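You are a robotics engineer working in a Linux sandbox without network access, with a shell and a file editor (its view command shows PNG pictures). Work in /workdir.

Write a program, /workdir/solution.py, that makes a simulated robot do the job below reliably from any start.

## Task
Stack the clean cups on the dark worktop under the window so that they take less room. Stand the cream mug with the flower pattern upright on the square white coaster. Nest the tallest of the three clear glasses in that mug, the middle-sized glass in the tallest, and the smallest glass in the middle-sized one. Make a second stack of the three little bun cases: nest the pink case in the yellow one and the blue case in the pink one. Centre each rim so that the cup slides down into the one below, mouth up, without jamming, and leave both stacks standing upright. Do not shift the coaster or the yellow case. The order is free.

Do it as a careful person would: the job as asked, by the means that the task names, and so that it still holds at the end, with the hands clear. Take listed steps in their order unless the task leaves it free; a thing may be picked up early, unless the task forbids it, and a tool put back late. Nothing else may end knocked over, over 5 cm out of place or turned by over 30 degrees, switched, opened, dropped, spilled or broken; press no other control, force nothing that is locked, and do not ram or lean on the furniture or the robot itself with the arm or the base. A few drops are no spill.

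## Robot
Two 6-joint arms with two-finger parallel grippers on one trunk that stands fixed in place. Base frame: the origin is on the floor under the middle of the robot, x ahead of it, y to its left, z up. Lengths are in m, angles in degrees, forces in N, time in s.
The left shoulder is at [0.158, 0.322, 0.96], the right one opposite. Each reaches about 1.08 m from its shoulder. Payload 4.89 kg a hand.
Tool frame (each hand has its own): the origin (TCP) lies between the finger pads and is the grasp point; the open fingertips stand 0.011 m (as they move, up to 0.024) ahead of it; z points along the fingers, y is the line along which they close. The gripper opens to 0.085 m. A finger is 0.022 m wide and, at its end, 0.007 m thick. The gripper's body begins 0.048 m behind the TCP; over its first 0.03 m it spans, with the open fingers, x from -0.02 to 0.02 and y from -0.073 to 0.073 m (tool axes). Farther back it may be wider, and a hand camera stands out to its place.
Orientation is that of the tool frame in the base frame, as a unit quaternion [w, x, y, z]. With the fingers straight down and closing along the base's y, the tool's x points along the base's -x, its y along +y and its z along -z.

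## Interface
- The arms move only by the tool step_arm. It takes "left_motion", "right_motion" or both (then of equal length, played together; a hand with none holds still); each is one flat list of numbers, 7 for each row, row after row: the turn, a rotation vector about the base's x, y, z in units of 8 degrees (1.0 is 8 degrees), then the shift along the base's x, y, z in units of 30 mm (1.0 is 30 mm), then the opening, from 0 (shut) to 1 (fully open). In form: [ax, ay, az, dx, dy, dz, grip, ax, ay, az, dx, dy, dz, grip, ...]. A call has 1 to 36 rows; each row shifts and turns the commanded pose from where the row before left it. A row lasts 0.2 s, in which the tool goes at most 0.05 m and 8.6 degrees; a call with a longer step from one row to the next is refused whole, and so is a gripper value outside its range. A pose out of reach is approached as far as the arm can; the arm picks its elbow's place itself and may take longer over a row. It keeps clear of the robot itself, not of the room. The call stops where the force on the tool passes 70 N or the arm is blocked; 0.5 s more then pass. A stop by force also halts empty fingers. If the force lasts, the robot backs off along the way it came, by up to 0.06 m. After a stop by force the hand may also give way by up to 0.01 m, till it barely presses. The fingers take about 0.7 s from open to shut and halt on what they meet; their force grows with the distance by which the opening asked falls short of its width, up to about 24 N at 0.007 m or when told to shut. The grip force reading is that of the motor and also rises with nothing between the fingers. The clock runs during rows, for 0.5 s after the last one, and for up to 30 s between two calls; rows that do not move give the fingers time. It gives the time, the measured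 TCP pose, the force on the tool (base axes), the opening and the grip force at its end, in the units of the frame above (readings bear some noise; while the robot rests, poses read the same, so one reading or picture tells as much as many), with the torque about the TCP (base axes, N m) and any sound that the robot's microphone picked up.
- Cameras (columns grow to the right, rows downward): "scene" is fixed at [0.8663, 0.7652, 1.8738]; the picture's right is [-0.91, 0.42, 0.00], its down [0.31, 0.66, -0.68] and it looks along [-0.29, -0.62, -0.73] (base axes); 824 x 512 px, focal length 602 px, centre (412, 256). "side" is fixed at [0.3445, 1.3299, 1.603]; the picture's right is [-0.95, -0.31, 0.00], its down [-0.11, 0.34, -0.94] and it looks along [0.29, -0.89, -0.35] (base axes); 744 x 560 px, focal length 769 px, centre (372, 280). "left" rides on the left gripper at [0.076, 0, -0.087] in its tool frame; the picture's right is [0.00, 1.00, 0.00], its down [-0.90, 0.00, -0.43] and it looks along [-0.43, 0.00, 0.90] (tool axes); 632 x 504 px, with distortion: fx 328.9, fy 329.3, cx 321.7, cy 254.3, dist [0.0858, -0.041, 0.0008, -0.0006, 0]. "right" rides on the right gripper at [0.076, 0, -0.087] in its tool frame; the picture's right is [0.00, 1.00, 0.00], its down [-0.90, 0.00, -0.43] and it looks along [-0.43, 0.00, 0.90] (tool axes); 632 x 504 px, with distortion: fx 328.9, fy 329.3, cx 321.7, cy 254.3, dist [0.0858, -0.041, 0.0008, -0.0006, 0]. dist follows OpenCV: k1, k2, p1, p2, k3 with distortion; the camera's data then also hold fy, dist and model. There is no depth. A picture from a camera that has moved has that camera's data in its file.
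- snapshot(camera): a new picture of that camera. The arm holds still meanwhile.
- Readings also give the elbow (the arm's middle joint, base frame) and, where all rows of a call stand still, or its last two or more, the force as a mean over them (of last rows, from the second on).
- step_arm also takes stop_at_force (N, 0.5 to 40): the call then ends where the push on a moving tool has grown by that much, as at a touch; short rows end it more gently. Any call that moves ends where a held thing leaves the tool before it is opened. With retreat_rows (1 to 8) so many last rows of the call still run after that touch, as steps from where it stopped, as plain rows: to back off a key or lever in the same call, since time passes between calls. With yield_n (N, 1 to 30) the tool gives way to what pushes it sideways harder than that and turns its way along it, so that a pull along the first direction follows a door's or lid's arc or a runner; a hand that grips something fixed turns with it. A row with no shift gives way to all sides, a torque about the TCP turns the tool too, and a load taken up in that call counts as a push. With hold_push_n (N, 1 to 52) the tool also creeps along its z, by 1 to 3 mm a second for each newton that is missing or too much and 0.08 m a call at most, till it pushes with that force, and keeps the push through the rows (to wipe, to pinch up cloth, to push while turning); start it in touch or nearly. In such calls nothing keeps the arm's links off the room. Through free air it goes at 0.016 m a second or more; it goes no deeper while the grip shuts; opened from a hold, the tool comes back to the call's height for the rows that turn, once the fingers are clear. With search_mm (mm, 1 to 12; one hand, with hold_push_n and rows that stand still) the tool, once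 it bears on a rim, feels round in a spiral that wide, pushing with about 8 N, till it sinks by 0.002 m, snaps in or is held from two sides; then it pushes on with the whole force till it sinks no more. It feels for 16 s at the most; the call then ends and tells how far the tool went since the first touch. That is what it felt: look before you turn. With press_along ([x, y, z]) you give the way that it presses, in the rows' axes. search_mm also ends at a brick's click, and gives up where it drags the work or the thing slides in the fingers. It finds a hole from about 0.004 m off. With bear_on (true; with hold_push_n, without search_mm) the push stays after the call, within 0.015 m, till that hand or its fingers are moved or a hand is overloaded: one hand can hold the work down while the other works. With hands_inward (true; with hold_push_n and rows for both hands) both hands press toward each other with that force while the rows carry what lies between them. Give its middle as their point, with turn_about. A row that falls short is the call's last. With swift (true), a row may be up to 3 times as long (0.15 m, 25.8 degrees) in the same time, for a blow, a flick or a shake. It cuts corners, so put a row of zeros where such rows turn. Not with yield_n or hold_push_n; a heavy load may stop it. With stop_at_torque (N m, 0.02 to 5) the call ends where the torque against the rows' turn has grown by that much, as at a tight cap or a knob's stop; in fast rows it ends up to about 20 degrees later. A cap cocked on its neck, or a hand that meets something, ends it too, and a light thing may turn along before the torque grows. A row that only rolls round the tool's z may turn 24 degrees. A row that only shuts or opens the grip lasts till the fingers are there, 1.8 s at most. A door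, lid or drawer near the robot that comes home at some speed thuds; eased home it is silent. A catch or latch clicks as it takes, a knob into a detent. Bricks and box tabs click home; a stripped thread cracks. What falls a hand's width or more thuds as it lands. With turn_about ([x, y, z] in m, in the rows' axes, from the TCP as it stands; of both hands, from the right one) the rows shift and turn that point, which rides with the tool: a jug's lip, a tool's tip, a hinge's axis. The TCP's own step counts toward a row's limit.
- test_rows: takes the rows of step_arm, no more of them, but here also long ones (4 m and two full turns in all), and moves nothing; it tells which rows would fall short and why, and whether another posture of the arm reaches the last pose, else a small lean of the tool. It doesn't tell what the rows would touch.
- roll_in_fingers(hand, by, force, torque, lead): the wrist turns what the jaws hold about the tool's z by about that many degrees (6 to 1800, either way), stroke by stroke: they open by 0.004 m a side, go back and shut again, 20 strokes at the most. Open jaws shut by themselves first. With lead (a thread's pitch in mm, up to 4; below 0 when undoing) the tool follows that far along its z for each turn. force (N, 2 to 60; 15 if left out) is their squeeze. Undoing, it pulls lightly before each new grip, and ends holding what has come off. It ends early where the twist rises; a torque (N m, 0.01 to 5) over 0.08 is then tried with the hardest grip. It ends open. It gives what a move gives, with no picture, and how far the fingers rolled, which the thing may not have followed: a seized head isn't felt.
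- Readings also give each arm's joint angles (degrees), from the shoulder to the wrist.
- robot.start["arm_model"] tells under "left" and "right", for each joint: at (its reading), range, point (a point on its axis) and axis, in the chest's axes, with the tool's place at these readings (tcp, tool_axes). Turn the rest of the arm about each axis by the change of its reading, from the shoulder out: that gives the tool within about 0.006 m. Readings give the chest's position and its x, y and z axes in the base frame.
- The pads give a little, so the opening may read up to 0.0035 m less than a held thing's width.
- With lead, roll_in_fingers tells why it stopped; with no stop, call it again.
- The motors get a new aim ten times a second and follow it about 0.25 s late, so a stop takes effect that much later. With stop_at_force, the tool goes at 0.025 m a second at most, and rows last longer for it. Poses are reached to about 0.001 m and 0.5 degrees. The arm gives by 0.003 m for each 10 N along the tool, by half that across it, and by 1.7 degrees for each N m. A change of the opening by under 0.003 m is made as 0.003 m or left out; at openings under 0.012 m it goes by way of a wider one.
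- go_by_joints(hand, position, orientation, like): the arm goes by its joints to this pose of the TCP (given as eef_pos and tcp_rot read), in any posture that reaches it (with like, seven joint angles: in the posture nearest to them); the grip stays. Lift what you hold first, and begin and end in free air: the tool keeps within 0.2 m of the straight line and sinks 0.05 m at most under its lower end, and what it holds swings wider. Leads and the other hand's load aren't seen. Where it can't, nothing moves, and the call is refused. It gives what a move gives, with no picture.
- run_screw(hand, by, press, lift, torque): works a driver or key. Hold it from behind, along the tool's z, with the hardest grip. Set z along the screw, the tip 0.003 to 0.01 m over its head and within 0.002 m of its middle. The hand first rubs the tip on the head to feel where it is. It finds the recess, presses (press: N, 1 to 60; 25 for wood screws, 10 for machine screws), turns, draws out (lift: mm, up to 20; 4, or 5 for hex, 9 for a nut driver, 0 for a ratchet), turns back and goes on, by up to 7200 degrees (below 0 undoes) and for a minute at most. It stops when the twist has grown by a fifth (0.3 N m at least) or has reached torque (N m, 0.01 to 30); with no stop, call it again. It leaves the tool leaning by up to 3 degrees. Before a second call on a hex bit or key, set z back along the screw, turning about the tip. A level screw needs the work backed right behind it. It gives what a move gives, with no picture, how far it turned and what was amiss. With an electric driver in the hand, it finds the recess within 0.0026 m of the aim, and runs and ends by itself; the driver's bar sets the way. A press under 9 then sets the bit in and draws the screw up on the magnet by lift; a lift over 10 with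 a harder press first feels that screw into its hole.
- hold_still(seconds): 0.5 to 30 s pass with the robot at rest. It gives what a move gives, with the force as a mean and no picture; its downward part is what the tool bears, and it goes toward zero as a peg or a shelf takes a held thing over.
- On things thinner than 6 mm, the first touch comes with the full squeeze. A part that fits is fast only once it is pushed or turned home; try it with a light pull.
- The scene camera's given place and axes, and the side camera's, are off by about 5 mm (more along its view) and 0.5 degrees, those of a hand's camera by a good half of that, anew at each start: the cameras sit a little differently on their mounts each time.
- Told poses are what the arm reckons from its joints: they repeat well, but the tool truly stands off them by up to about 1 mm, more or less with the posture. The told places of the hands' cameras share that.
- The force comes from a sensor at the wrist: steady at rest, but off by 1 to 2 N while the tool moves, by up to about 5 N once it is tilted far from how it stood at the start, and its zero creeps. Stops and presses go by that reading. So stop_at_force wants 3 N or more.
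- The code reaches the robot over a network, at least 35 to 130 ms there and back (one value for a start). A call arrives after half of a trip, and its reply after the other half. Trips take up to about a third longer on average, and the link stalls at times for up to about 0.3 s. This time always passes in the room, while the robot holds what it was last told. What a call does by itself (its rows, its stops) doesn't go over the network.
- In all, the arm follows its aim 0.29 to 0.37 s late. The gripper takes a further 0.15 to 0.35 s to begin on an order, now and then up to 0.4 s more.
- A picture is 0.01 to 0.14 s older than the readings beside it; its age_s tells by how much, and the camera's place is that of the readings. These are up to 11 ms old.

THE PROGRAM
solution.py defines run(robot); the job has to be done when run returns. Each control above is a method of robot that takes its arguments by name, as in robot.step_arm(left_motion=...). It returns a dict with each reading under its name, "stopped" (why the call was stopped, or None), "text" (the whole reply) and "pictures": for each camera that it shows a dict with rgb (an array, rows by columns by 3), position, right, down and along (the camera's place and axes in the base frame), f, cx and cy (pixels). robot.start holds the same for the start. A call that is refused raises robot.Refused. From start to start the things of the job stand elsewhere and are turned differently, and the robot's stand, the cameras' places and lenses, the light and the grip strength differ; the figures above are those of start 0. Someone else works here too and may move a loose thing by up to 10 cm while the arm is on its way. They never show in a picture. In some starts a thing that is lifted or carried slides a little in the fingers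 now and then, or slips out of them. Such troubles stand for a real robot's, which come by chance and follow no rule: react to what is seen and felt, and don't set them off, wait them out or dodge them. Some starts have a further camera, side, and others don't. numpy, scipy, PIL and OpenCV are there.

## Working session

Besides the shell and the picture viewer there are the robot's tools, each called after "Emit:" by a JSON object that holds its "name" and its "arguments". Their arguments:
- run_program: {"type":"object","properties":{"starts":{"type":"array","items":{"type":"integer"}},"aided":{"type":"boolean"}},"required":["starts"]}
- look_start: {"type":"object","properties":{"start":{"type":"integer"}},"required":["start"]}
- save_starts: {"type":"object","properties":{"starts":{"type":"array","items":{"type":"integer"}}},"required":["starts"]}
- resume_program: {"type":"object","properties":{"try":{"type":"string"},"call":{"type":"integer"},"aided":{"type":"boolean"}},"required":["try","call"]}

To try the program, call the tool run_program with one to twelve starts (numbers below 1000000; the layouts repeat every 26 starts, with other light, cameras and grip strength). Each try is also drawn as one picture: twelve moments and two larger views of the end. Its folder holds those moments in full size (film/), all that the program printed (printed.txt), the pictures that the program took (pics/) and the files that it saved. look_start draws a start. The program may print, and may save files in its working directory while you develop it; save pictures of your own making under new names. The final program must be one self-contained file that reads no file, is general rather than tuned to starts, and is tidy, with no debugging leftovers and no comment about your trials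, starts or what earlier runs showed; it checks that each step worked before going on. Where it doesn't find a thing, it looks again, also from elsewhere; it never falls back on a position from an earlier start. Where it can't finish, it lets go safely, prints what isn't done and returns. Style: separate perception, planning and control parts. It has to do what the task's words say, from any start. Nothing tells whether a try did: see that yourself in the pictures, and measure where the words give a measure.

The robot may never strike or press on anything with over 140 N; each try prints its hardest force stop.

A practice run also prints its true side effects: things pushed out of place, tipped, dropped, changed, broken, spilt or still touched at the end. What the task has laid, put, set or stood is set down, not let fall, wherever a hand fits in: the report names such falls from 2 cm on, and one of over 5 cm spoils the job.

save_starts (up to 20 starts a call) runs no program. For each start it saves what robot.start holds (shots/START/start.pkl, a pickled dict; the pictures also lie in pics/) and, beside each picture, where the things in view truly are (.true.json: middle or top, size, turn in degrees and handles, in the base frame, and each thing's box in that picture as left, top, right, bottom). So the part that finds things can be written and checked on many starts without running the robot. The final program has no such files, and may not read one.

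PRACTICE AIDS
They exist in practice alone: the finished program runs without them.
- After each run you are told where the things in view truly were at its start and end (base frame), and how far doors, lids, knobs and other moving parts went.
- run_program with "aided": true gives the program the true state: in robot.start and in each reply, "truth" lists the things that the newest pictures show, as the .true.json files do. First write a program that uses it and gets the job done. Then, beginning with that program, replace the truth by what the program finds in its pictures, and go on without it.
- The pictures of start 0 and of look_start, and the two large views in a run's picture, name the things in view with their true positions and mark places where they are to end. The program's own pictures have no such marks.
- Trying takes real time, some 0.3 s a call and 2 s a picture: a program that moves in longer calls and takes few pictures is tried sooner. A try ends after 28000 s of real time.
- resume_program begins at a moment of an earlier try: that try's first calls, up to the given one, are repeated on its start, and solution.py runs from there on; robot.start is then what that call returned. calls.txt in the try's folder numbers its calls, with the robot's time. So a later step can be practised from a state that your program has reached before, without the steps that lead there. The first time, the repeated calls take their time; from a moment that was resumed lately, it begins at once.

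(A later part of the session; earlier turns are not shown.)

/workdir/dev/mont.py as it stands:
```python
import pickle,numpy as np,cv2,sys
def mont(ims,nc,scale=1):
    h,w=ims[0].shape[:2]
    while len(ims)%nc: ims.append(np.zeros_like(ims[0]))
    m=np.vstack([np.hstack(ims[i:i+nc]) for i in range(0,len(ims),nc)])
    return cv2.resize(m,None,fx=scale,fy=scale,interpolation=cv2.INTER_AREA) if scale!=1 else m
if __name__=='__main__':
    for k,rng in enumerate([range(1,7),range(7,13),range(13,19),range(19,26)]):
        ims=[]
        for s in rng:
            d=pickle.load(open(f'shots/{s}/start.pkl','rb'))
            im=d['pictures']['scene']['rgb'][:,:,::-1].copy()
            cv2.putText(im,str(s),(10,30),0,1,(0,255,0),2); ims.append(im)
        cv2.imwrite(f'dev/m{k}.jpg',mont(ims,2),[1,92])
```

View /workdir/dev/z.jpg

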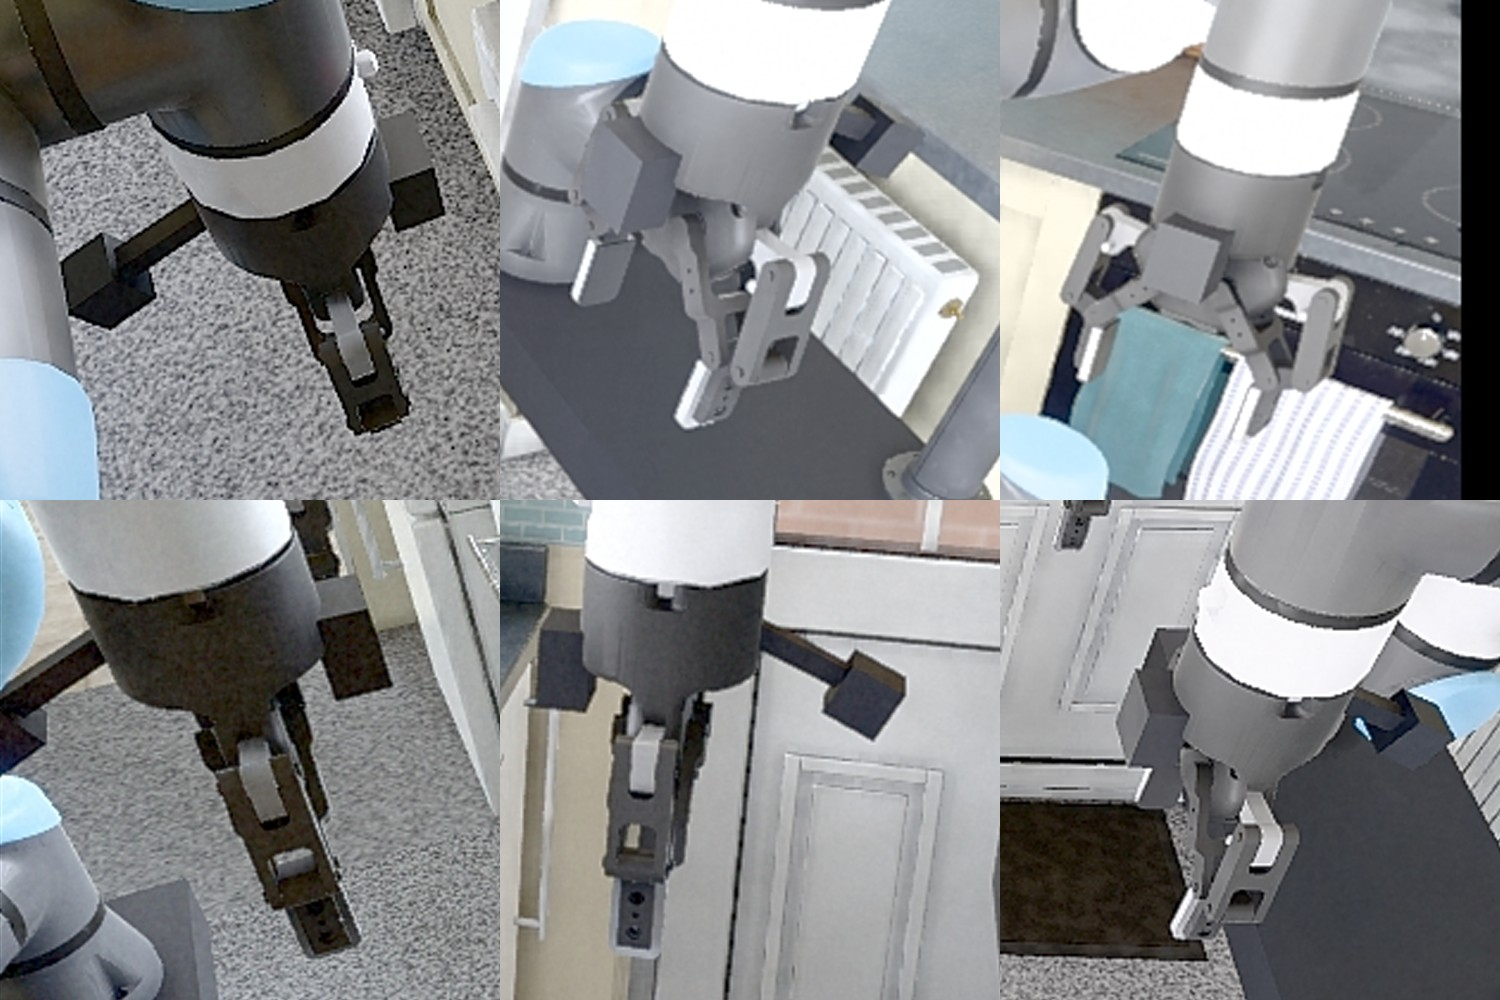

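```bash
cd /workdir; cat > dev/base0.py <<'E'
import numpy as np, cv2, pickle, time
from scipy.spatial.transform import Rotation
UP=np.array([0,0,1.])
def unit(v): return v/np.linalg.norm(v)
def quat_matrix(q): return Rotation.from_quat([q[1],q[2],q[3],q[0]]).as_matrix()
def tool_axes(heading,tilt):
    h,t=np.radians(heading),np.radians(tilt)
    x=[np.cos(t)*np.cos(h),np.cos(t)*np.sin(h),np.sin(t)]
    y=[np.sin(h),-np.cos(h),0]
    z=[np.sin(t)*np.cos(h),np.sin(t)*np.sin(h),-np.cos(t)]
    return np.array([x,y,z]).T
class Kin:
    def __init__(s,start,hand):
        m=start['arm_model'][hand]
        s.chest=np.array(start['chest position'])
        s.at=np.array(m['at']); s.range=np.array(m['range']); s.point=np.array(m['point'])+s.chest; s.axis=np.array(m['axis'])
        s.tcp=np.array(m['tcp'])+s.chest; s.R=np.array(m['tool_axes']).T
        s.side=1 if hand=='right' else -1
        s.base=s.point[0]
    def fk(s,q):
        R=np.eye(3);t=np.zeros(3)
        for i in range(7):
            if not s.axis[i].any(): continue
            r=Rotation.from_rotvec(unit(s.axis[i])*np.radians(q[i]-s.at[i])).as_matrix()
            t=t+R@(s.point[i]-r@s.point[i]); R=R@r
        return R@s.tcp+t,R@s.R
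    def ik(s,p,R):
        x,y,z=R.T
        w=p-0.242*z-s.base
        d=np.hypot(w[0],w[1])
        phi=np.arctan2(w[1],w[0])-s.side*np.arcsin(0.134/d)
        f=np.array([np.cos(phi),np.sin(phi),0]); n=np.array([-f[1],f[0],0])
        a=unit(np.cross(z,n))
        k=w-0.1*a
        r,h=k@f,k[2]; L=np.hypot(r,h)
        c=(L*L-.425**2-.392**2)/(2*.425*.392)
        if c>1: return None
        el=np.arccos(c)
        sh=np.arctan2(r,h)-np.arctan2(.392*np.sin(el),.425+.392*np.cos(el))
        pitch=np.arctan2(a[2],a@f)
        q5=sh+el+pitch
        q6=np.pi/2+s.side*np.arcsin(z@n)*SG6
        m=np.cross(a,z)
        q7=s.side*np.arctan2(np.cross(m,y)@z,m@y)
        return np.degrees([s.side*phi,sh,0,el,q5,q6,q7])
SG6=1
class Arm:
    def __init__(s,robot,hand):
        s.robot=robot;s.hand=hand;s.kin=Kin(robot.start,hand); s.read(robot.start)
        s.p,s.R=s.mp.copy(),s.mR.copy(); s.grip=1.0
    def read(s,r):
        h=s.hand; s.last=r
        s.mp=np.array(r[h+'_eef_pos']); s.mR=quat_matrix(r[h+'_tcp_rot']); s.q=np.array(r[h+'_joint angles'])
        s.force=np.array(r[h+'_contact_force']); s.width=r[h+'_gripper_width']; s.gf=r[h+'_grip_force']; s.torque=np.array(r[h+'_torque'])
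    def play(s,poses,grip=None,**kw):
        rows=[];p,R=s.p,s.R
        if grip is not None: s.grip=grip
        for P,Q in poses:
            rows.append(list(np.degrees(Rotation.from_matrix(Q@R.T).as_rotvec())/8)+list((P-p)/.03)+[s.grip]); p,R=P,Q
        for i in range(0,len(rows),36):
            r=s.robot.step_arm(**{s.hand+'_motion':[float(v) for row in rows[i:i+36] for v in row]},**kw)
            s.read(r)
            if r['stopped']:
                print('STOPPED',r['stopped']); s.p,s.R=s.mp.copy(),s.mR.copy(); return r
        s.p,s.R=p,R
        return r
    def line(s,P,Q=None,step=.03,turn=6,hold=0,**kw):
        if Q is None: Q=s.R
        P=np.array(P,float)
        rv=Rotation.from_matrix(Q@s.R.T).as_rotvec()
        n=int(max(1,np.ceil(np.linalg.norm(P-s.p)/step),np.ceil(np.degrees(np.linalg.norm(rv))/turn)))
        return s.play([(s.p+(P-s.p)*k/n,Rotation.from_rotvec(rv*k/n).as_matrix()@s.R) for k in range(1,n+1)]+[(P,Q)]*hold,**kw)
    def joints(s,P,Q):
        q1=s.kin.ik(np.array(P),Q); q0=s.q.copy()
        for n in range(4,200):
            poses=[s.kin.fk(q0+(q1-q0)*k/n) for k in range(n+1)]
            if all(np.linalg.norm(a[0]-b[0])<.04 and np.degrees(Rotation.from_matrix(a[1]@b[1].T).magnitude())<8 for a,b in zip(poses,poses[1:])): break
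        return s.play(poses[1:]+[(np.array(P),Q)])
    def show(s,tag=''):
        print(tag,s.hand,'t',s.last['time'],'p',s.mp,'err',np.round((s.mp-s.p)*1000,1),'rot',round(float(np.degrees(Rotation.from_matrix(s.mR@s.R.T).magnitude())),2),'F',s.force,'T',s.torque,'w',s.width,'gf',s.gf)
E
cat > dev/t1.py <<'E'
import sys; sys.path.insert(0,'dev')
import base0
from base0 import *
np.set_printoptions(precision=3,suppress=True)
d=pickle.load(open('shots/0/start.pkl','rb'))
for hand in ('left','right'):
    k=Kin(d,hand)
    print(k.ik(k.tcp,k.R),k.at)
    for dq in ([10,20,0,-20,30,15,100],[-10,20,0,-30,30,-25,-100]):
        q=k.at+dq; p,R=k.fk(q); print(q,k.ik(p,R))
E
python3 dev/t1.py
```

```text
[-45.001 -15.644   0.     89.608  73.94   89.984 -44.961] [-45.01 -15.64   0.    89.6   73.93  90.02 -44.97]
[-35.01   4.36   0.    69.6  103.93 105.02  55.03] [-35.001   4.381   0.     69.571 103.926  74.98   55.039]
[ -55.01    4.36    0.     59.6   103.93   65.02 -144.97] [ -55.014    4.369    0.      59.591  103.934  114.987 -144.973]
[  9.731 -10.092   0.     77.421  67.323  89.995   9.754] [  9.73 -10.09   0.    77.41  67.32  90.01   9.76]
[ 19.73   9.91   0.    57.41  97.32 105.01 109.76] [ 19.726   9.914   0.     57.408  97.317  75.    109.75 ]
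[ -0.27   9.91   0.    47.41  97.32  65.01 -90.24] [ -0.264   9.914   0.     47.406  97.313 114.995 -90.241]
```

```bash
cd /workdir; sed -i 's/^SG6=1/SG6=-1/' dev/base0.py; cat > dev/exp1.py <<'E'
LOG=[]
def tip(w): return 0.011+np.sqrt(.05715**2-(.0376-(.085-w)/2)**2)-.043
def tcp_for(c,R,w): return np.array(c)-tip(w)*R[:,2]+.011*R[:,0]
def head(arm,xy,extra=12):
    v=np.array(xy[:2])-arm.kin.base[:2]
    return np.degrees(np.arctan2(v[1],v[0]))+arm.kin.side*extra
def snap(robot,cam,tag):
    r=robot.snapshot(camera=cam); LOG.append((tag,cam,r)); pickle.dump(LOG,open('log.pkl','wb'))
def transfer(robot,arm,name,src,top,w,dst,dst_top,final_top,depth=.008,tilt=45):
    R=tool_axes(head(arm,src,6),tilt)
    g=tcp_for([*src,top-depth],R,w)
    arm.line(arm.p*[1,1,0]+[0,0,1.14],grip=1)
    arm.line(g*[1,1,0]+[0,0,1.14],R); arm.show(name+' above')
    snap(robot,arm.hand,name+' high')
    arm.line(g+[0,0,.045]); snap(robot,arm.hand,name+' pre')
    arm.line(g,step=.015,grip=min(1,(w+.016)/.085)); arm.show(name+' at')
    r=arm.line(g,grip=(w-.008)/.085,hold=4); arm.show(name+' shut')
    snap(robot,arm.hand,name+' shut')
    arm.line(g+[0,0,.01],hold=3); arm.show(name+' lifted')
    h=top-.91
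    z=dst_top+h+.015-top
    arm.line(g+[0,0,z],step=.02); snap(robot,arm.hand,name+' lifted')
    R2=tool_axes(head(arm,dst,6),tilt)
    d=tcp_for([*dst,top-depth+z],R2,w)
    arm.line(d,R2,step=.02,hold=3); arm.show(name+' over'); snap(robot,arm.hand,name+' over');snap(robot,'side',name+' over')
    low=tcp_for([*dst,max(final_top-depth,dst_top-.003)],R2,w)
    arm.line(low+[0,0,.008],step=.01,hold=2); arm.show(name+' near')
    r=arm.line(low-[0,0,.002],step=.003,stop_at_force=4); arm.show(name+' down'); print('corner z',(arm.mp+tip(w)*R2[:,2]-.011*R2[:,0]),r['text'][:200])
    snap(robot,arm.hand,name+' down')
    r=arm.line(arm.p,grip=min(1,(w+.012)/.085),hold=4); arm.show(name+' open'); print([l for l in r['text'].split('\n') if 'sound' in l or 'heard' in l])
    arm.line(arm.p+[0,0,.04]); snap(robot,arm.hand,name+' after')
def run(robot):
    np.set_printoptions(precision=4,suppress=True)
    r=Arm(robot,'right'); l=Arm(robot,'left')
    rep=r.joints([.72,-.2,1.2],tool_axes(head(r,[.72,-.2],6),45)); r.show(); print(r.q); print(rep['text'],list(rep['pictures']))
    snap(robot,'right','survey')
    transfer(robot,r,'sherry',(.793,-.225),.98,.05,(.809,-.103),.99,.989)
    transfer(robot,r,'juice',(.809,-.103),.99,.056,(.768,.068),1.01,.999)
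    transfer(robot,r,'pink',(.926,-.324),.941,.068,(.79,-.37),.941,.945)
    transfer(robot,r,'blue',(.916,-.164),.941,.068,(.79,-.37),.947,.95)
    r.line(r.p*[1,1,0]+[0,0,1.14]); r.line([.65,-.3,1.2])
    l.joints([.72,.2,1.2],tool_axes(head(l,[.72,.2],6),45)); l.show(); print(l.q)
    snap(robot,'left','survey')
    transfer(robot,l,'tumbler',(.768,.068),1.01,.068,(.841,.251),1.008,1.016)
    transfer(robot,l,'mug',(.841,.251),1.008,.078,(.889,.029),.915,1.013,depth=.014)
E
cat dev/base0.py dev/exp1.py > solution.py
```

```text
(no output)
```

Emit:
{"name": "run_program", "arguments": {"starts": [0], "aided": true}}

```text
start 0: the program ran to its end; ended at 147 s after 126 calls; force stops 0; side effects: none; picture: runs/003_start0/film.png
truly, at the start (base frame, m): flowered mug middle [0.825, 0.261, 0.959], turned 147.0 degrees; coaster middle [0.889, 0.029, 0.912], turned 11.0 degrees; tumbler middle [0.768, 0.068, 0.96], turned -144.0 degrees; sill mug top [0.841, 0.251, 0.916], turned 147.0 degrees; juice glass middle [0.809, -0.103, 0.95], turned -117.0 degrees; tumbler top [0.768, 0.068, 0.919], turned -144.0 degrees; sherry glass middle [0.793, -0.225, 0.945], turned 53.0 degrees; juice glass top [0.809, -0.103, 0.919], turned -117.0 degrees; bun case middle [0.926, -0.324, 0.926], turned -143.0 degrees; bun case top [0.79, -0.37, 0.914], turned 60.0 degrees; bun case middle [0.916, -0.164, 0.926], turned -143.0 degrees; bun case top [0.926, -0.324, 0.914], turned -143.0 degrees; microwave start button middle [0.774, -0.482, 1.341], slid to -0.0 (shut 0.0, open 0.002)
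truly, at the end (base frame, m): flowered mug middle [0.877, 0.042, 0.964], turned 135.0 degrees; coaster middle [0.889, 0.029, 0.912], turned 11.0 degrees; tumbler middle [0.891, 0.028, 0.971], turned -142.0 degrees; sill mug top [0.89, 0.028, 0.921], turned 135.0 degrees; juice glass middle [0.893, 0.028, 0.97], turned -103.0 degrees; tumbler top [0.891, 0.028, 0.93], turned -142.0 degrees; sherry glass middle [0.893, 0.028, 0.975], turned 77.0 degrees; juice glass top [0.893, 0.028, 0.939], turned -103.0 degrees; bun case middle [0.79, -0.37, 0.939], turned -147.0 degrees; bun case top [0.79, -0.37, 0.914], turned 59.0 degrees; bun case middle [0.844, -0.144, 0.926], turned -145.0 degrees; bun case top [0.789, -0.37, 0.928], turned -147.0 degrees; avocado middle [1.078, -0.085, 0.936], turned -151.0 degrees; apple middle [1.052, -0.141, 0.952], turned -141.0 degrees; microwave start button middle [0.774, -0.482, 1.341], slid to -0.0 (shut 0.0, open 0.002); microwave stop button middle [0.818, -0.482, 1.341], slid to -0.0 (shut 0.0, open 0.002)
truly, parts that move: microwave start button slides from 0 (shut) to 2 (open) mm: -0 at the start, -0 to -0 on the way, -0 at the end; microwave stop button slides from 0 (shut) to 2 (open) mm: -0 at the start, -0 to -0 on the way, -0 at the end; microwave time dial turns from 0 (shut) to 330 (open) degrees: 0 at the start, 0 to 0 on the way, 0 at the end; washing machine program dial turns from 0 (shut) to 315 (open) degrees: -0 at the start, -0 to -0 on the way, -0 at the end; washing machine soap drawer slides from 0 (shut) to 200 (open) mm: 0 at the start, 0 to 0 on the way, 0 at the end
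.0314] err [-0.6  0.1 -0.5] rot 0.23 F [ 1.8 -0.3 -7.1] T [ 0.02  0.02 -0.11] w 0.0676 gf 23.6
tumbler over left t 118.3 p [0.8375 0.253  1.1345] err [ 0.7  0.6 -0.4] rot 0.2 F [ 1.8 -0.4 -6.7] T [ 0.07  0.03 -0.03] w 0.0676 gf 23.9
tumbler near left t 121.6 p [0.8378 0.253  1.0359] err [ 1.   0.6 -0. ] rot 0.2 F [ 1.7 -0.3 -6.5] T [ 0.07  0.05 -0.02] w 0.0676 gf 23.5
STOPPED stopped in row 4 (left hand): the force on the tool changed by as much as was asked; the commanded pose now lies on the row's line, as far along as the tool got
tumbler down left t 123.4 p [0.8376 0.2525 1.0277] err [0. 0. 0.] rot 0.0 F [ 1.8 -0.8 -3.3] T [0.16 0.05 0.03] w 0.0676 gf 23.8
corner z [0.8418 0.2511 1.0078] time: 123.4
left_eef_pos: [0.8376, 0.2525, 1.0277]
left_tcp_rot: [0.062, 0.912, -0.147, 0.378]
left_contact_force: [1.8, -0.8, -3.3]
left_torque: [0.16, 0.05, 0.03]
left_gripper_width: 0.0676
left_gri
tumbler open left t 125.6 p [0.8376 0.2525 1.0277] err [0. 0. 0.] rot 0.0 F [ 1.4 -0.5 -0.7] T [0.12 0.07 0.  ] w 0.0801 gf 0.0
[]
mug above left t 129.0 p [0.8387 0.2521 1.1399] err [-0.4  0.5 -0.1] rot 0.2 F [ 1.6  0.2 -1.5] T [ 0.03  0.   -0.11] w 0.0853 gf 0.0
mug at left t 131.8 p [0.8385 0.2518 1.0121] err [-0.6  0.2  0.5] rot 0.2 F [ 1.5  0.1 -0.9] T [ 0.05  0.04 -0.07] w 0.0853 gf 0.0
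mug shut left t 133.9 p [0.8384 0.2519 1.012 ] err [-0.7  0.3  0.4] rot 0.06 F [ 2.  -0.1 -0.7] T [-0.01  0.18 -0.06] w 0.0796 gf 21.8
mug lifted left t 135.5 p [0.8389 0.252  1.0209] err [-0.2  0.4 -0.7] rot 0.17 F [ 1.7  0.2 -9.8] T [ 0.03 -0.01 -0.11] w 0.0796 gf 21.4
mug over left t 140.1 p [0.8868 0.0295 1.0312] err [-0.5 -0.5 -0.4] rot 0.33 F [ 1.3 -0.5 -9.3] T [ 0.06  0.02 -0.07] w 0.0796 gf 21.8
mug near left t 141.6 p [0.8869 0.0295 1.0242] err [-0.4 -0.5 -0.4] rot 0.33 F [ 1.8 -0.6 -9. ] T [ 0.09  0.09 -0.08] w 0.0796 gf 21.5
STOPPED stopped in row 4 (left hand): the force on the tool changed by as much as was asked; the commanded pose now lies on the row's line, as far along as the tool got
mug down left t 143.4 p [0.8868 0.03   1.0172] err [0. 0. 0.] rot 0.0 F [ 2.  -1.1 -7. ] T [ 0.07  0.06 -0.02] w 0.0796 gf 21.9
corner z [0.8885 0.029  0.9996] time: 143.4
left_eef_pos: [0.8868, 0.03, 1.0172]
left_tcp_rot: [0.102, 0.889, -0.247, 0.37]
left_contact_force: [2.0, -1.1, -7.0]
left_torque: [0.07, 0.06, -0.02]
left_gripper_width: 0.0796
left_grip_
mug open left t 145.6 p [0.8868 0.03   1.0172] err [0. 0. 0.] rot 0.0 F [ 1.7 -0.6 -1.3] T [ 0.07  0.02 -0.08] w 0.0853 gf 0.2
[]
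```

```bash
cd /workdir; ls runs/003_start0 runs/003_start0/*/ | head -80; grep -vE "^(left_|right_|chest|\[\])" runs/003_start0/printed.txt | cut -c1-170 | head -60
```

```text
runs/003_start0:
calls.txt
film
film.png
log.pkl
pics
printed.txt
solution.py

runs/003_start0/film/:
00_0s.png
01_11s.png
02_22s.png
03_40s.png
04_53s.png
05_64s.png
06_75s.png
07_88s.png
08_103s.png
09_122s.png
10_135s.png
11_147s.png

runs/003_start0/pics/:
000_left.json
000_left.png
000_right.json
000_right.png
000_scene.json
000_scene.png
000_side.json
000_side.png
003_right.json
003_right.png
006_right.json
006_right.png
008_right.json
008_right.png
012_right.json
012_right.png
016_right.json
016_right.png
018_right.json
018_right.png
019_side.json
019_side.png
023_right.json
023_right.png
026_right.json
026_right.png
030_right.json
030_right.png
032_right.json
032_right.png
036_right.json
036_right.png
039_right.json
039_right.png
042_right.json
042_right.png
043_side.json
043_side.png
046_right.json
046_right.png
050_right.json
050_right.png
054_right.json
054_right.png
056_right.json
056_right.png
060_right.json
060_right.png
063_right.json
063_right.png
066_right.json
066_right.png
067_side.json
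067_side.png
070_right.json
070_right.png
 right t 5.1 p [ 0.7203 -0.1995  1.1997] err [ 0.3  0.5 -0.3] rot 0.28 F [-2.1  0.6  1.4] T [-0.1  -0.08 -0.08] w 0.0853 gf 0.1
[  1.7   6.9   0.   94.8 144.6  73.9 163.6]
time: 5.1
right joints allow a turn about the tool's z of: [10.0, -330.0]
sherry above right t 7.8 p [ 0.7865 -0.2276  1.1399] err [ 0.4  0.  -0.1] rot 0.2 F [-2.2  1.2  1.6] T [-0.16 -0.06 -0.14] w 0.0853 gf 0.0
sherry at right t 10.7 p [ 0.786  -0.2273  0.9952] err [-0.1  0.3  0.2] rot 0.22 F [-1.6  0.6  1.9] T [-0.1   0.03 -0.05] w 0.066 gf 0.1
sherry shut right t 12.8 p [ 0.786  -0.2274  0.9952] err [-0.1  0.2  0.2] rot 0.28 F [-1.3  0.7  1.8] T [-0.1   0.07 -0.05] w 0.0497 gf 23.7
sherry lifted right t 14.4 p [ 0.786  -0.2274  1.0051] err [-0.1  0.2  0.1] rot 0.22 F [-1.8  0.4  0.7] T [-0.09  0.04 -0.05] w 0.0497 gf 23.5
sherry over right t 18.9 p [ 0.802  -0.1067  1.0898] err [-0.5 -0.1 -0.2] rot 0.32 F [-1.7  0.   0.1] T [-0.05 -0.02 -0.03] w 0.0497 gf 23.6
sherry near right t 21.8 p [ 0.8023 -0.1063  1.0179] err [-0.2  0.3 -0.1] rot 0.32 F [-1.8  0.   0.7] T [-0.09  0.03 -0.03] w 0.0497 gf 22.9
STOPPED stopped in row 4 (right hand): the force on the tool changed by as much as was asked; the commanded pose now lies on the row's line, as far along as the tool got
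sherry down right t 23.3 p [ 0.8023 -0.1064  1.0126] err [0. 0. 0.] rot 0.0 F [-1.2  0.1  3.7] T [-0.18  0.1  -0.02] w 0.0497 gf 23.9
corner z [ 0.8088 -0.1028  0.9896] time: 23.3
sherry open right t 25.5 p [ 0.8023 -0.1064  1.0126] err [0. 0. 0.] rot 0.0 F [-1.8  0.   3.2] T [-0.13  0.11 -0.03] w 0.0619 gf 0.1
juice above right t 28.8 p [ 0.8031 -0.1065  1.14  ] err [-0.2 -0.3  0. ] rot 0.14 F [-2.2  0.2  3. ] T [-0.15  0.03 -0.08] w 0.0848 gf 0.0
juice at right t 31.8 p [ 0.8028 -0.106   1.0044] err [-0.5  0.2  0.3] rot 0.14 F [-1.2 -0.3  2.3] T [-0.05  0.1   0.03] w 0.072 gf 0.0
juice shut right t 33.8 p [ 0.803  -0.1062  1.0043] err [-0.3 -0.   0.2] rot 0.28 F [-1.4  0.   2. ] T [-0.08  0.04 -0.05] w 0.0556 gf 23.8
juice lifted right t 35.4 p [ 0.8035 -0.1059  1.0141] err [ 0.2  0.3 -0. ] rot 0.28 F [-2.   0.5 -1.1] T [-0.14  0.   -0.11] w 0.0556 gf 23.3
juice over right t 40.5 p [0.7625 0.0639 1.1189] err [-0.5  0.2 -0.2] rot 0.39 F [-1.6  0.4 -1.3] T [-0.14 -0.02 -0.1 ] w 0.0556 gf 23.5
juice near right t 43.5 p [0.7627 0.0645 1.0367] err [-0.3  0.8 -0.4] rot 0.39 F [-1.8  0.1 -1. ] T [-0.13  0.   -0.07] w 0.0556 gf 23.6
STOPPED stopped in row 4 (right hand): the force on the tool changed by as much as was asked; the commanded pose now lies on the row's line, as far along as the tool got
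juice down right t 45.1 p [0.7626 0.0637 1.0317] err [0. 0. 0.] rot 0.0 F [-2.1 -0.7 -0.4] T [-0.11 -0.03 -0.08] w 0.0556 gf 23.9
corner z [0.7676 0.068  1.0096] time: 45.1
l
juice open right t 47.2 p [0.7626 0.0638 1.0318] err [0.  0.1 0.1] rot 0.15 F [-1.8  0.   2.4] T [-0.11 -0.01 -0.07] w 0.0681 gf 0.1
pink above right t 53.2 p [ 0.9223 -0.3248  1.1409] err [0.6 0.1 0.9] rot 0.11 F [-2.8  1.2  2.4] T [-0.13 -0.03 -0.12] w 0.0853 gf 0.0
pink at right t 56.5 p [ 0.9221 -0.3249  0.9531] err [0.4 0.  0.2] rot 0.17 F [-2.   0.5  2.1] T [-0.06  0.01 -0.04] w 0.0853 gf 0.1
pink shut right t 58.6 p [ 0.9221 -0.3249  0.9531] err [0.4 0.  0.2] rot 0.17 F [-1.9  0.4  2.3] T [-0.02 -0.01  0.  ] w 0.0603 gf 0.3
pink lifted right t 60.2 p [ 0.9221 -0.325   0.9632] err [ 0.4 -0.1  0.3] rot 0.17 F [-1.9  0.6  1.5] T [-0.06 -0.03 -0.06] w 0.0603 gf 0.1
pink over right t 64.2 p [ 0.7867 -0.3706  0.9989] err [ 1.   0.2 -0. ] rot 0.29 F [-1.6  0.9  1.8] T [-0.08  0.04 -0.06] w 0.0603 gf 1.2
pink near right t 66.3 p [ 0.7865 -0.3708  0.9694] err [ 0.8 -0.   3.5] rot 0.2 F [-1.6  1.   7.5] T [-0.1  -0.02 -0.09] w 0.0629 gf 4.4
STOPPED stopped in row 3 (right hand): the force on the tool changed by as much as was asked; the commanded pose now lies on the row's line, as far along as the tool got
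pink down right t 67.5 p [ 0.7865 -0.3708  0.9689] err [0. 0. 0.] rot 0.0 F [-2.1  1.   1.9] T [-0.08 -0.01 -0.05] w 0.0629 gf 7.0
corner z [ 0.7908 -0.37    0.949 ] time: 67.5
pink open right t 69.7 p [ 0.7866 -0.3708  0.969 ] err [0.1 0.  0.1] rot 0.44 F [-1.9  0.6  1.1] T [-0.05 -0.07 -0.04] w 0.0803 gf 0.1
blue above right t 75.0 p [ 0.9108 -0.1653  1.1402] err [-1.2  0.4  0.2] rot 0.8 F [-1.5  0.3  1.7] T [-0.05  0.02 -0.03] w 0.0853 gf 0.0
blue at right t 78.4 p [ 0.9114 -0.1657  0.9531] err [-0.6 -0.   0.2] rot 0.67 F [-2.3  0.   2.7] T [-0.07  0.02 -0.03] w 0.0853 gf 0.1
blue shut right t 80.7 p [ 0.9113 -0.1656  0.9532] err [-0.7  0.1  0.3] rot 0.55 F [-2.3  0.3  2.8] T [-0.11  0.03 -0.05] w 0.0601 gf 0.2
blue lifted right t 82.2 p [ 0.9113 -0.1655  0.9635] err [-0.7  0.2  0.6] rot 0.55 F [-2.9  0.1  1.5] T [-0.04 -0.15 -0.08] w 0.0603 gf 0.0
blue over right t 87.5 p [ 0.7851 -0.3706  1.0053] err [-0.6  0.2  0.4] rot 0.57 F [-2.   1.   1.9] T [-0.12 -0.02 -0.09] w 0.0601 gf 0.1
blue near right t 89.6 p [ 0.7849 -0.3708  0.9746] err [-0.8 -0.   2.7] rot 0.43 F [-2.2  0.7  5.5] T [ 0.   -0.08 -0.06] w 0.0603 gf 0.4
STOPPED stopped in row 3 (right hand): the force on the tool changed by as much as was asked; the commanded pose now lies on the row's line, as far along as the tool got
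blue down right t 90.8 p [ 0.7848 -0.3708  0.9746] err [0. 0. 0.] rot 0.0 F [-2.5  1.4  2.9] T [-0.09 -0.13 -0.13] w 0.0603 gf 0.9
corner z [ 0.7891 -0.37    0.9547] time: 90.8
blue open right t 93.2 p [ 0.7852 -0.3708  0.9736] err [ 0.4  0.  -1. ] rot 0.44 F [-1.7  0.8  2.5] T [-0.11  0.07 -0.06] w 0.0803 gf 0.0
 left t 103.2 p [0.7196 0.2003 1.2002] err [-0.4  0.3  0.2] rot 0.16 F [ 1.6 -0.1 -1.4] T [ 0.03  0.01 -0.08] w 0.0853 gf 0.1
[  1.7   6.8   0.   94.8 144.5  74.2 163.5]
tumbler above left t 106.4 p [0.7644 0.0706 1.1402] err [0.1 0.3 0.2] rot 0.17 F [ 1.6 -0.1 -1.2] T [ 0.03  0.06 -0.1 ] w 0.0853 gf 0.1
tumbler at left t 109.2 p [0.7638 0.0705 1.0218] err [-0.5  0.2 -0.1] rot 0.17 F [ 2.  -0.2 -1. ] T [ 0.04  0.1  -0.12] w 0.0853 gf 0.1
tumbler shut left t 111.4 p [0.7638 0.0705 1.0218] err [-0.5  0.2 -0.1] rot 0.17 F [ 2.  -0.5 -1. ] T [ 0.07  0.08 -0.09] w 0.0676 gf 23.3
tumbler lifted left t 113.0 p [0.7637 0.0704 1.0314] err [-0.6  0.1 -0.5] rot 0.23 F [ 1.8 -0.3 -7.1] T [ 0.02  0.02 -0.11] w 0.0676 gf 23.6
tumbler over left t 118.3 p [0.8375 0.253  1.1345] err [ 0.7  0.6 -0.4] rot 0.2 F [ 1.8 -0.4 -6.7] T [ 0.07  0.03 -0.03] w 0.0676 gf 23.9
tumbler near left t 121.6 p [0.8378 0.253  1.0359] err [ 1.   0.6 -0. ] rot 0.2 F [ 1.7 -0.3 -6.5] T [ 0.07  0.05 -0.02] w 0.0676 gf 23.5
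STOPPED stopped in row 4 (left hand): the force on the tool changed by as much as was asked; the commanded pose now lies on the row's line, as far along as the tool got
tumbler down left t 123.4 p [0.8376 0.2525 1.0277] err [0. 0. 0.] rot 0.0 F [ 1.8 -0.8 -3.3] T [0.16 0.05 0.03] w 0.0676 gf 23.8
corner z [0.8418 0.2511 1.0078] time: 123.4
tumbler open left t 125.6 p [0.8376 0.2525 1.0277] err [0. 0. 0.] rot 0.0 F [ 1.4 -0.5 -0.7] T [0.12 0.07 0.  ] w 0.0801 gf 0.0
mug above left t 129.0 p [0.8387 0.2521 1.1399] err [-0.4  0.5 -0.1] rot 0.2 F [ 1.6  0.2 -1.5] T [ 0.03  0.   -0.11] w 0.0853 gf 0.0
mug at left t 131.8 p [0.8385 0.2518 1.0121] err [-0.6  0.2  0.5] rot 0.2 F [ 1.5  0.1 -0.9] T [ 0.05  0.04 -0.07] w 0.0853 gf 0.0
mug shut left t 133.9 p [0.8384 0.2519 1.012 ] err [-0.7  0.3  0.4] rot 0.06 F [ 2.  -0.1 -0.7] T [-0.01  0.18 -0.06] w 0.0796 gf 21.8
```

View /workdir/runs/003_start0/film.png

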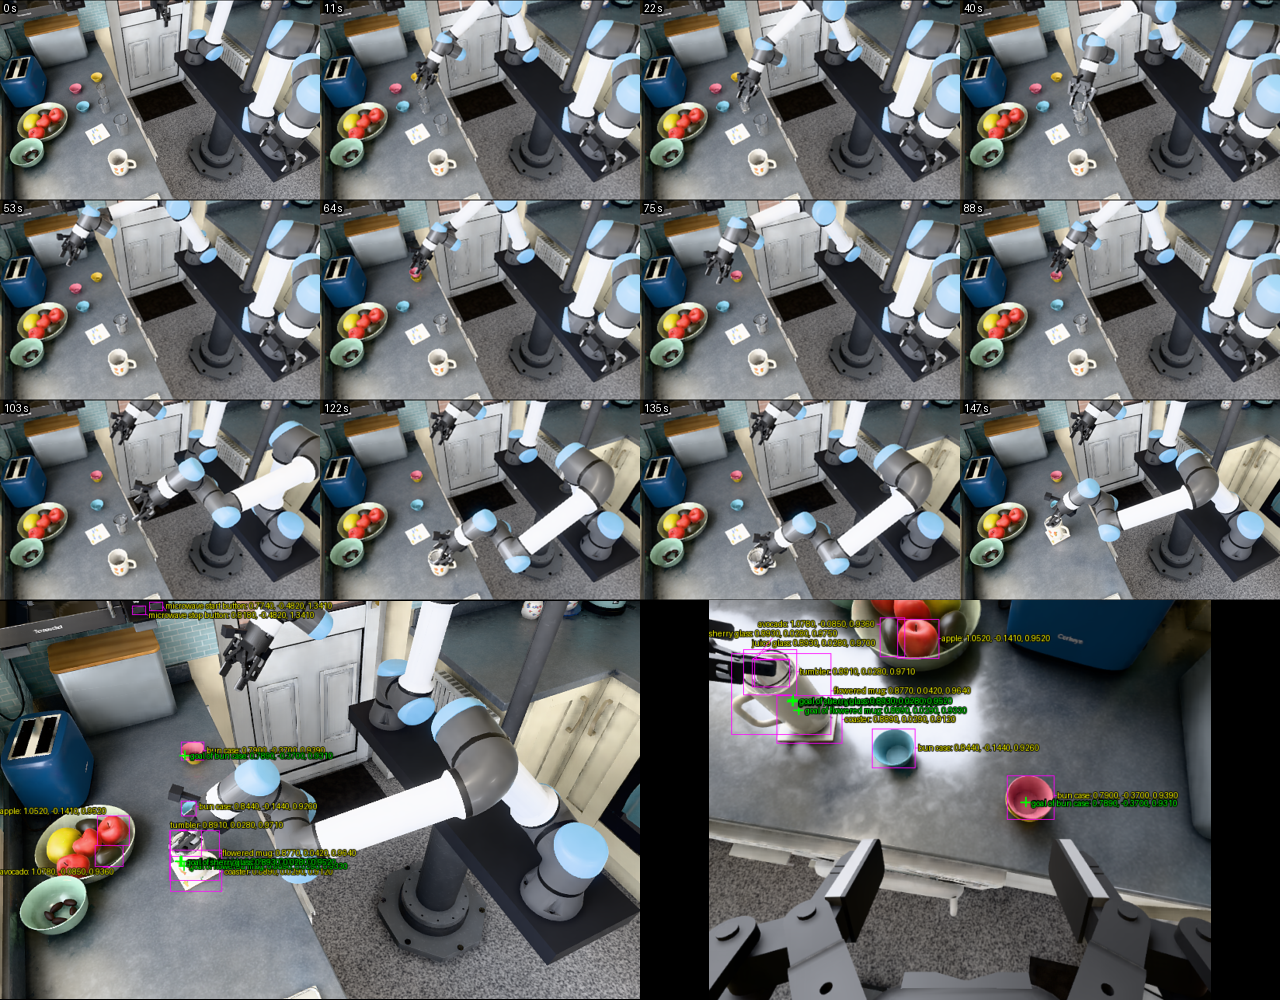

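```bash
cd /workdir; cat > dev/logm.py <<'E'
import pickle,sys,cv2,numpy as np
sys.path.insert(0,'dev')
from mont import mont
L=pickle.load(open(sys.argv[1]+'/log.pkl','rb'))
keys=sys.argv[2].split(',')
ims=[]
for tag,cam,r in L:
    if cam in('left','right') and any(k in tag for k in keys):
        im=r['pictures'][cam]['rgb'][:,:,::-1].copy(); cv2.putText(im,tag,(8,22),0,.7,(0,255,0),2); ims.append(im)
cv2.imwrite('dev/z.jpg',mont(ims,int(sys.argv[3]),float(sys.argv[4])),[1,90])
E
python3 dev/logm.py runs/003_start0 "survey,sherry" 3 0.85; cp dev/z.jpg dev/z1.jpg;  python3 dev/logm.py runs/003_start0 "pink,blue high,blue pre" 3 0.85; head -12 runs/003_start0/calls.txt | cut -c1-200; ls -la --time-style=full-iso runs/003_start0 | head
```

```text
1 5.1 s step_arm
2 5.2 s snapshot
3 6.5 s step_arm
4 7.8 s step_arm
5 7.8 s snapshot
6 9.3 s step_arm
7 9.4 s snapshot
8 10.7 s step_arm
9 12.8 s step_arm
10 12.9 s snapshot
11 14.4 s step_arm
12 16.1 s step_arm
total 50468
drwxr-xr-x 4 agent agent     4096 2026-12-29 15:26:58.337249428 +0000 .
drwxr-xr-x 3 agent agent     4096 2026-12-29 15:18:52.337231665 +0000 ..
-rw-r--r-- 1 agent agent     2447 1970-01-01 00:00:00.000000000 +0000 calls.txt
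drwxr-xr-x 2 agent agent     4096 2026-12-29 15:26:58.313249427 +0000 film
-rw-r--r-- 1 agent agent  1951227 1970-01-01 00:00:00.000000000 +0000 film.png
-rw-r--r-- 1 agent agent 49683139 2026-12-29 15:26:42.741248858 +0000 log.pkl
drwxr-xr-x 2 agent agent     4096 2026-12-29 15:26:42.679223748 +0000 pics
-rw-r--r-- 1 agent agent    10099 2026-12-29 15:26:39.349248734 +0000 printed.txt
-rw-r--r-- 1 agent agent     6710 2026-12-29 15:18:52.342868612 +0000 solution.py
```

View /workdir/dev/z1.jpg

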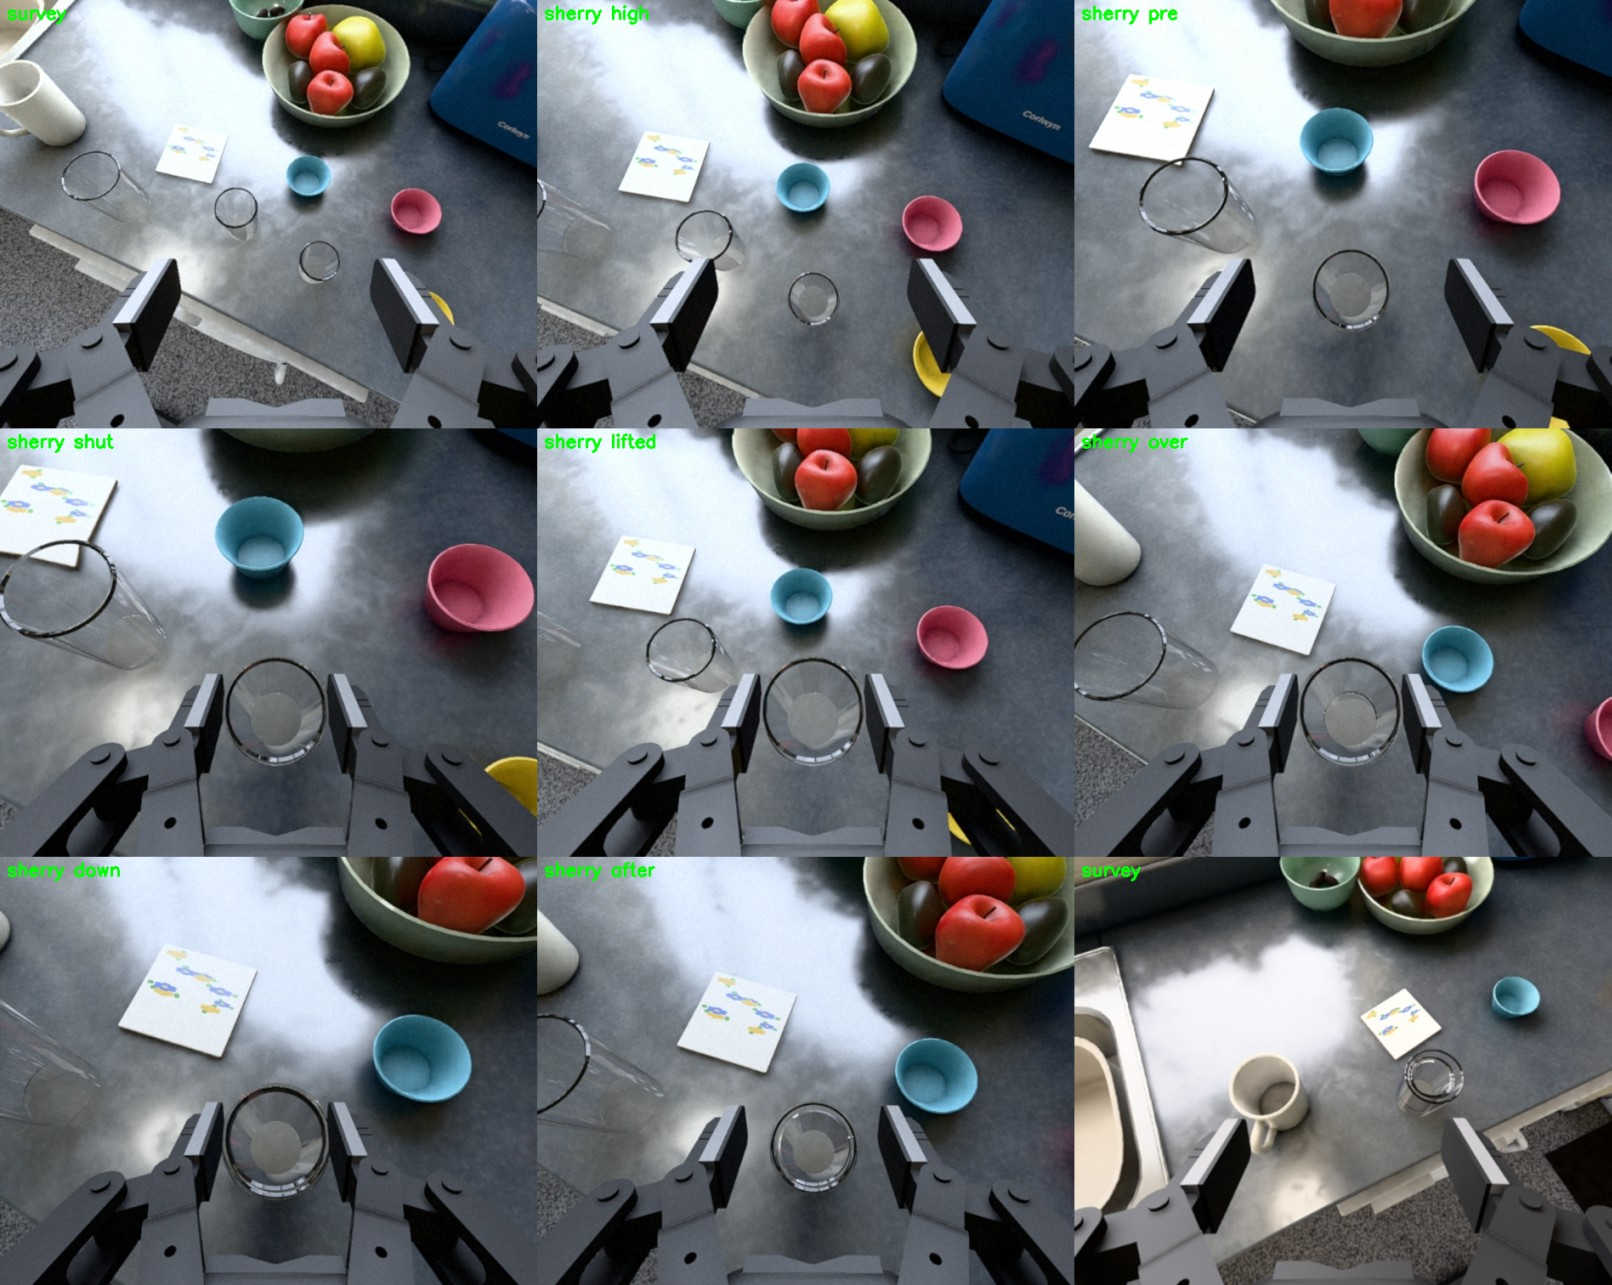

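View /workdir/dev/z.jpg

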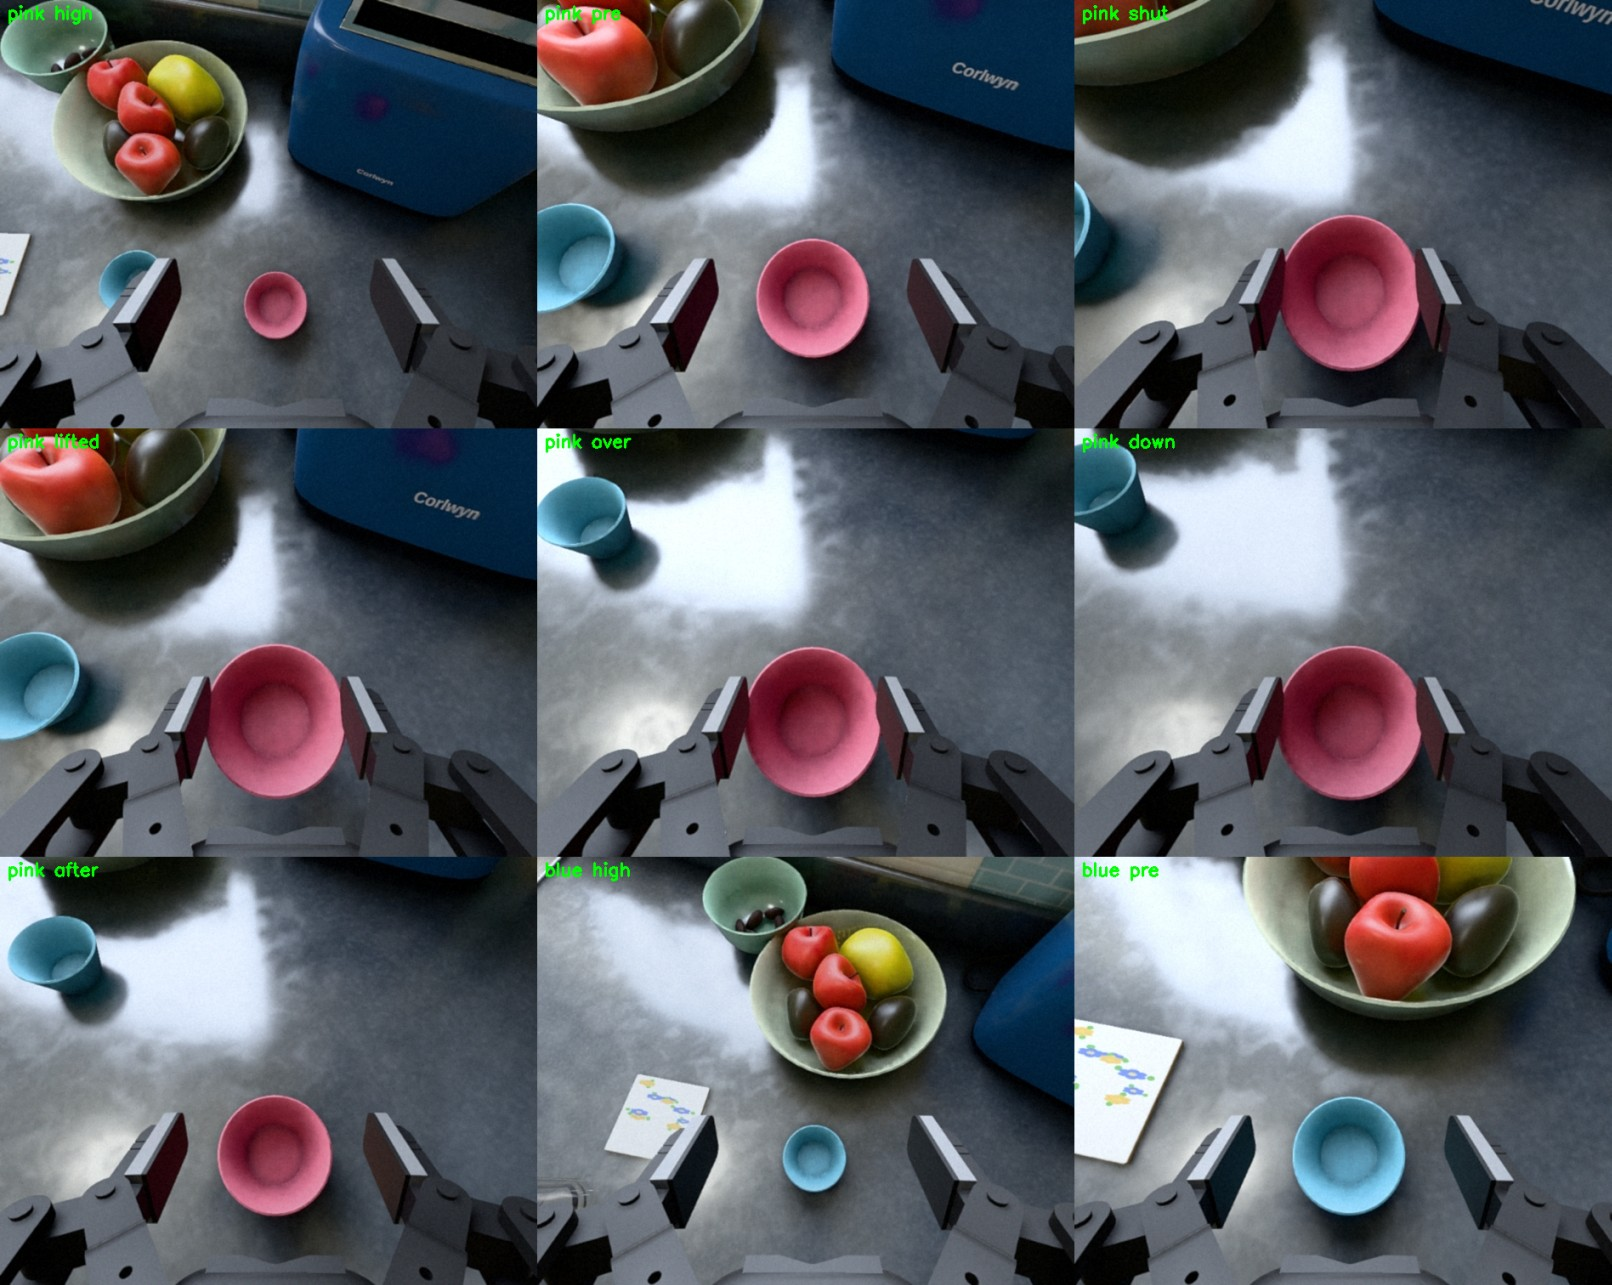

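```bash
cd /workdir; python3 dev/logm.py runs/003_start0 "blue shut,blue lifted,blue over,blue down,blue after,juice over,juice after,tumbler pre,tumbler over,tumbler after,mug shut,mug after" 4 0.7
```

```text
(no output)
```

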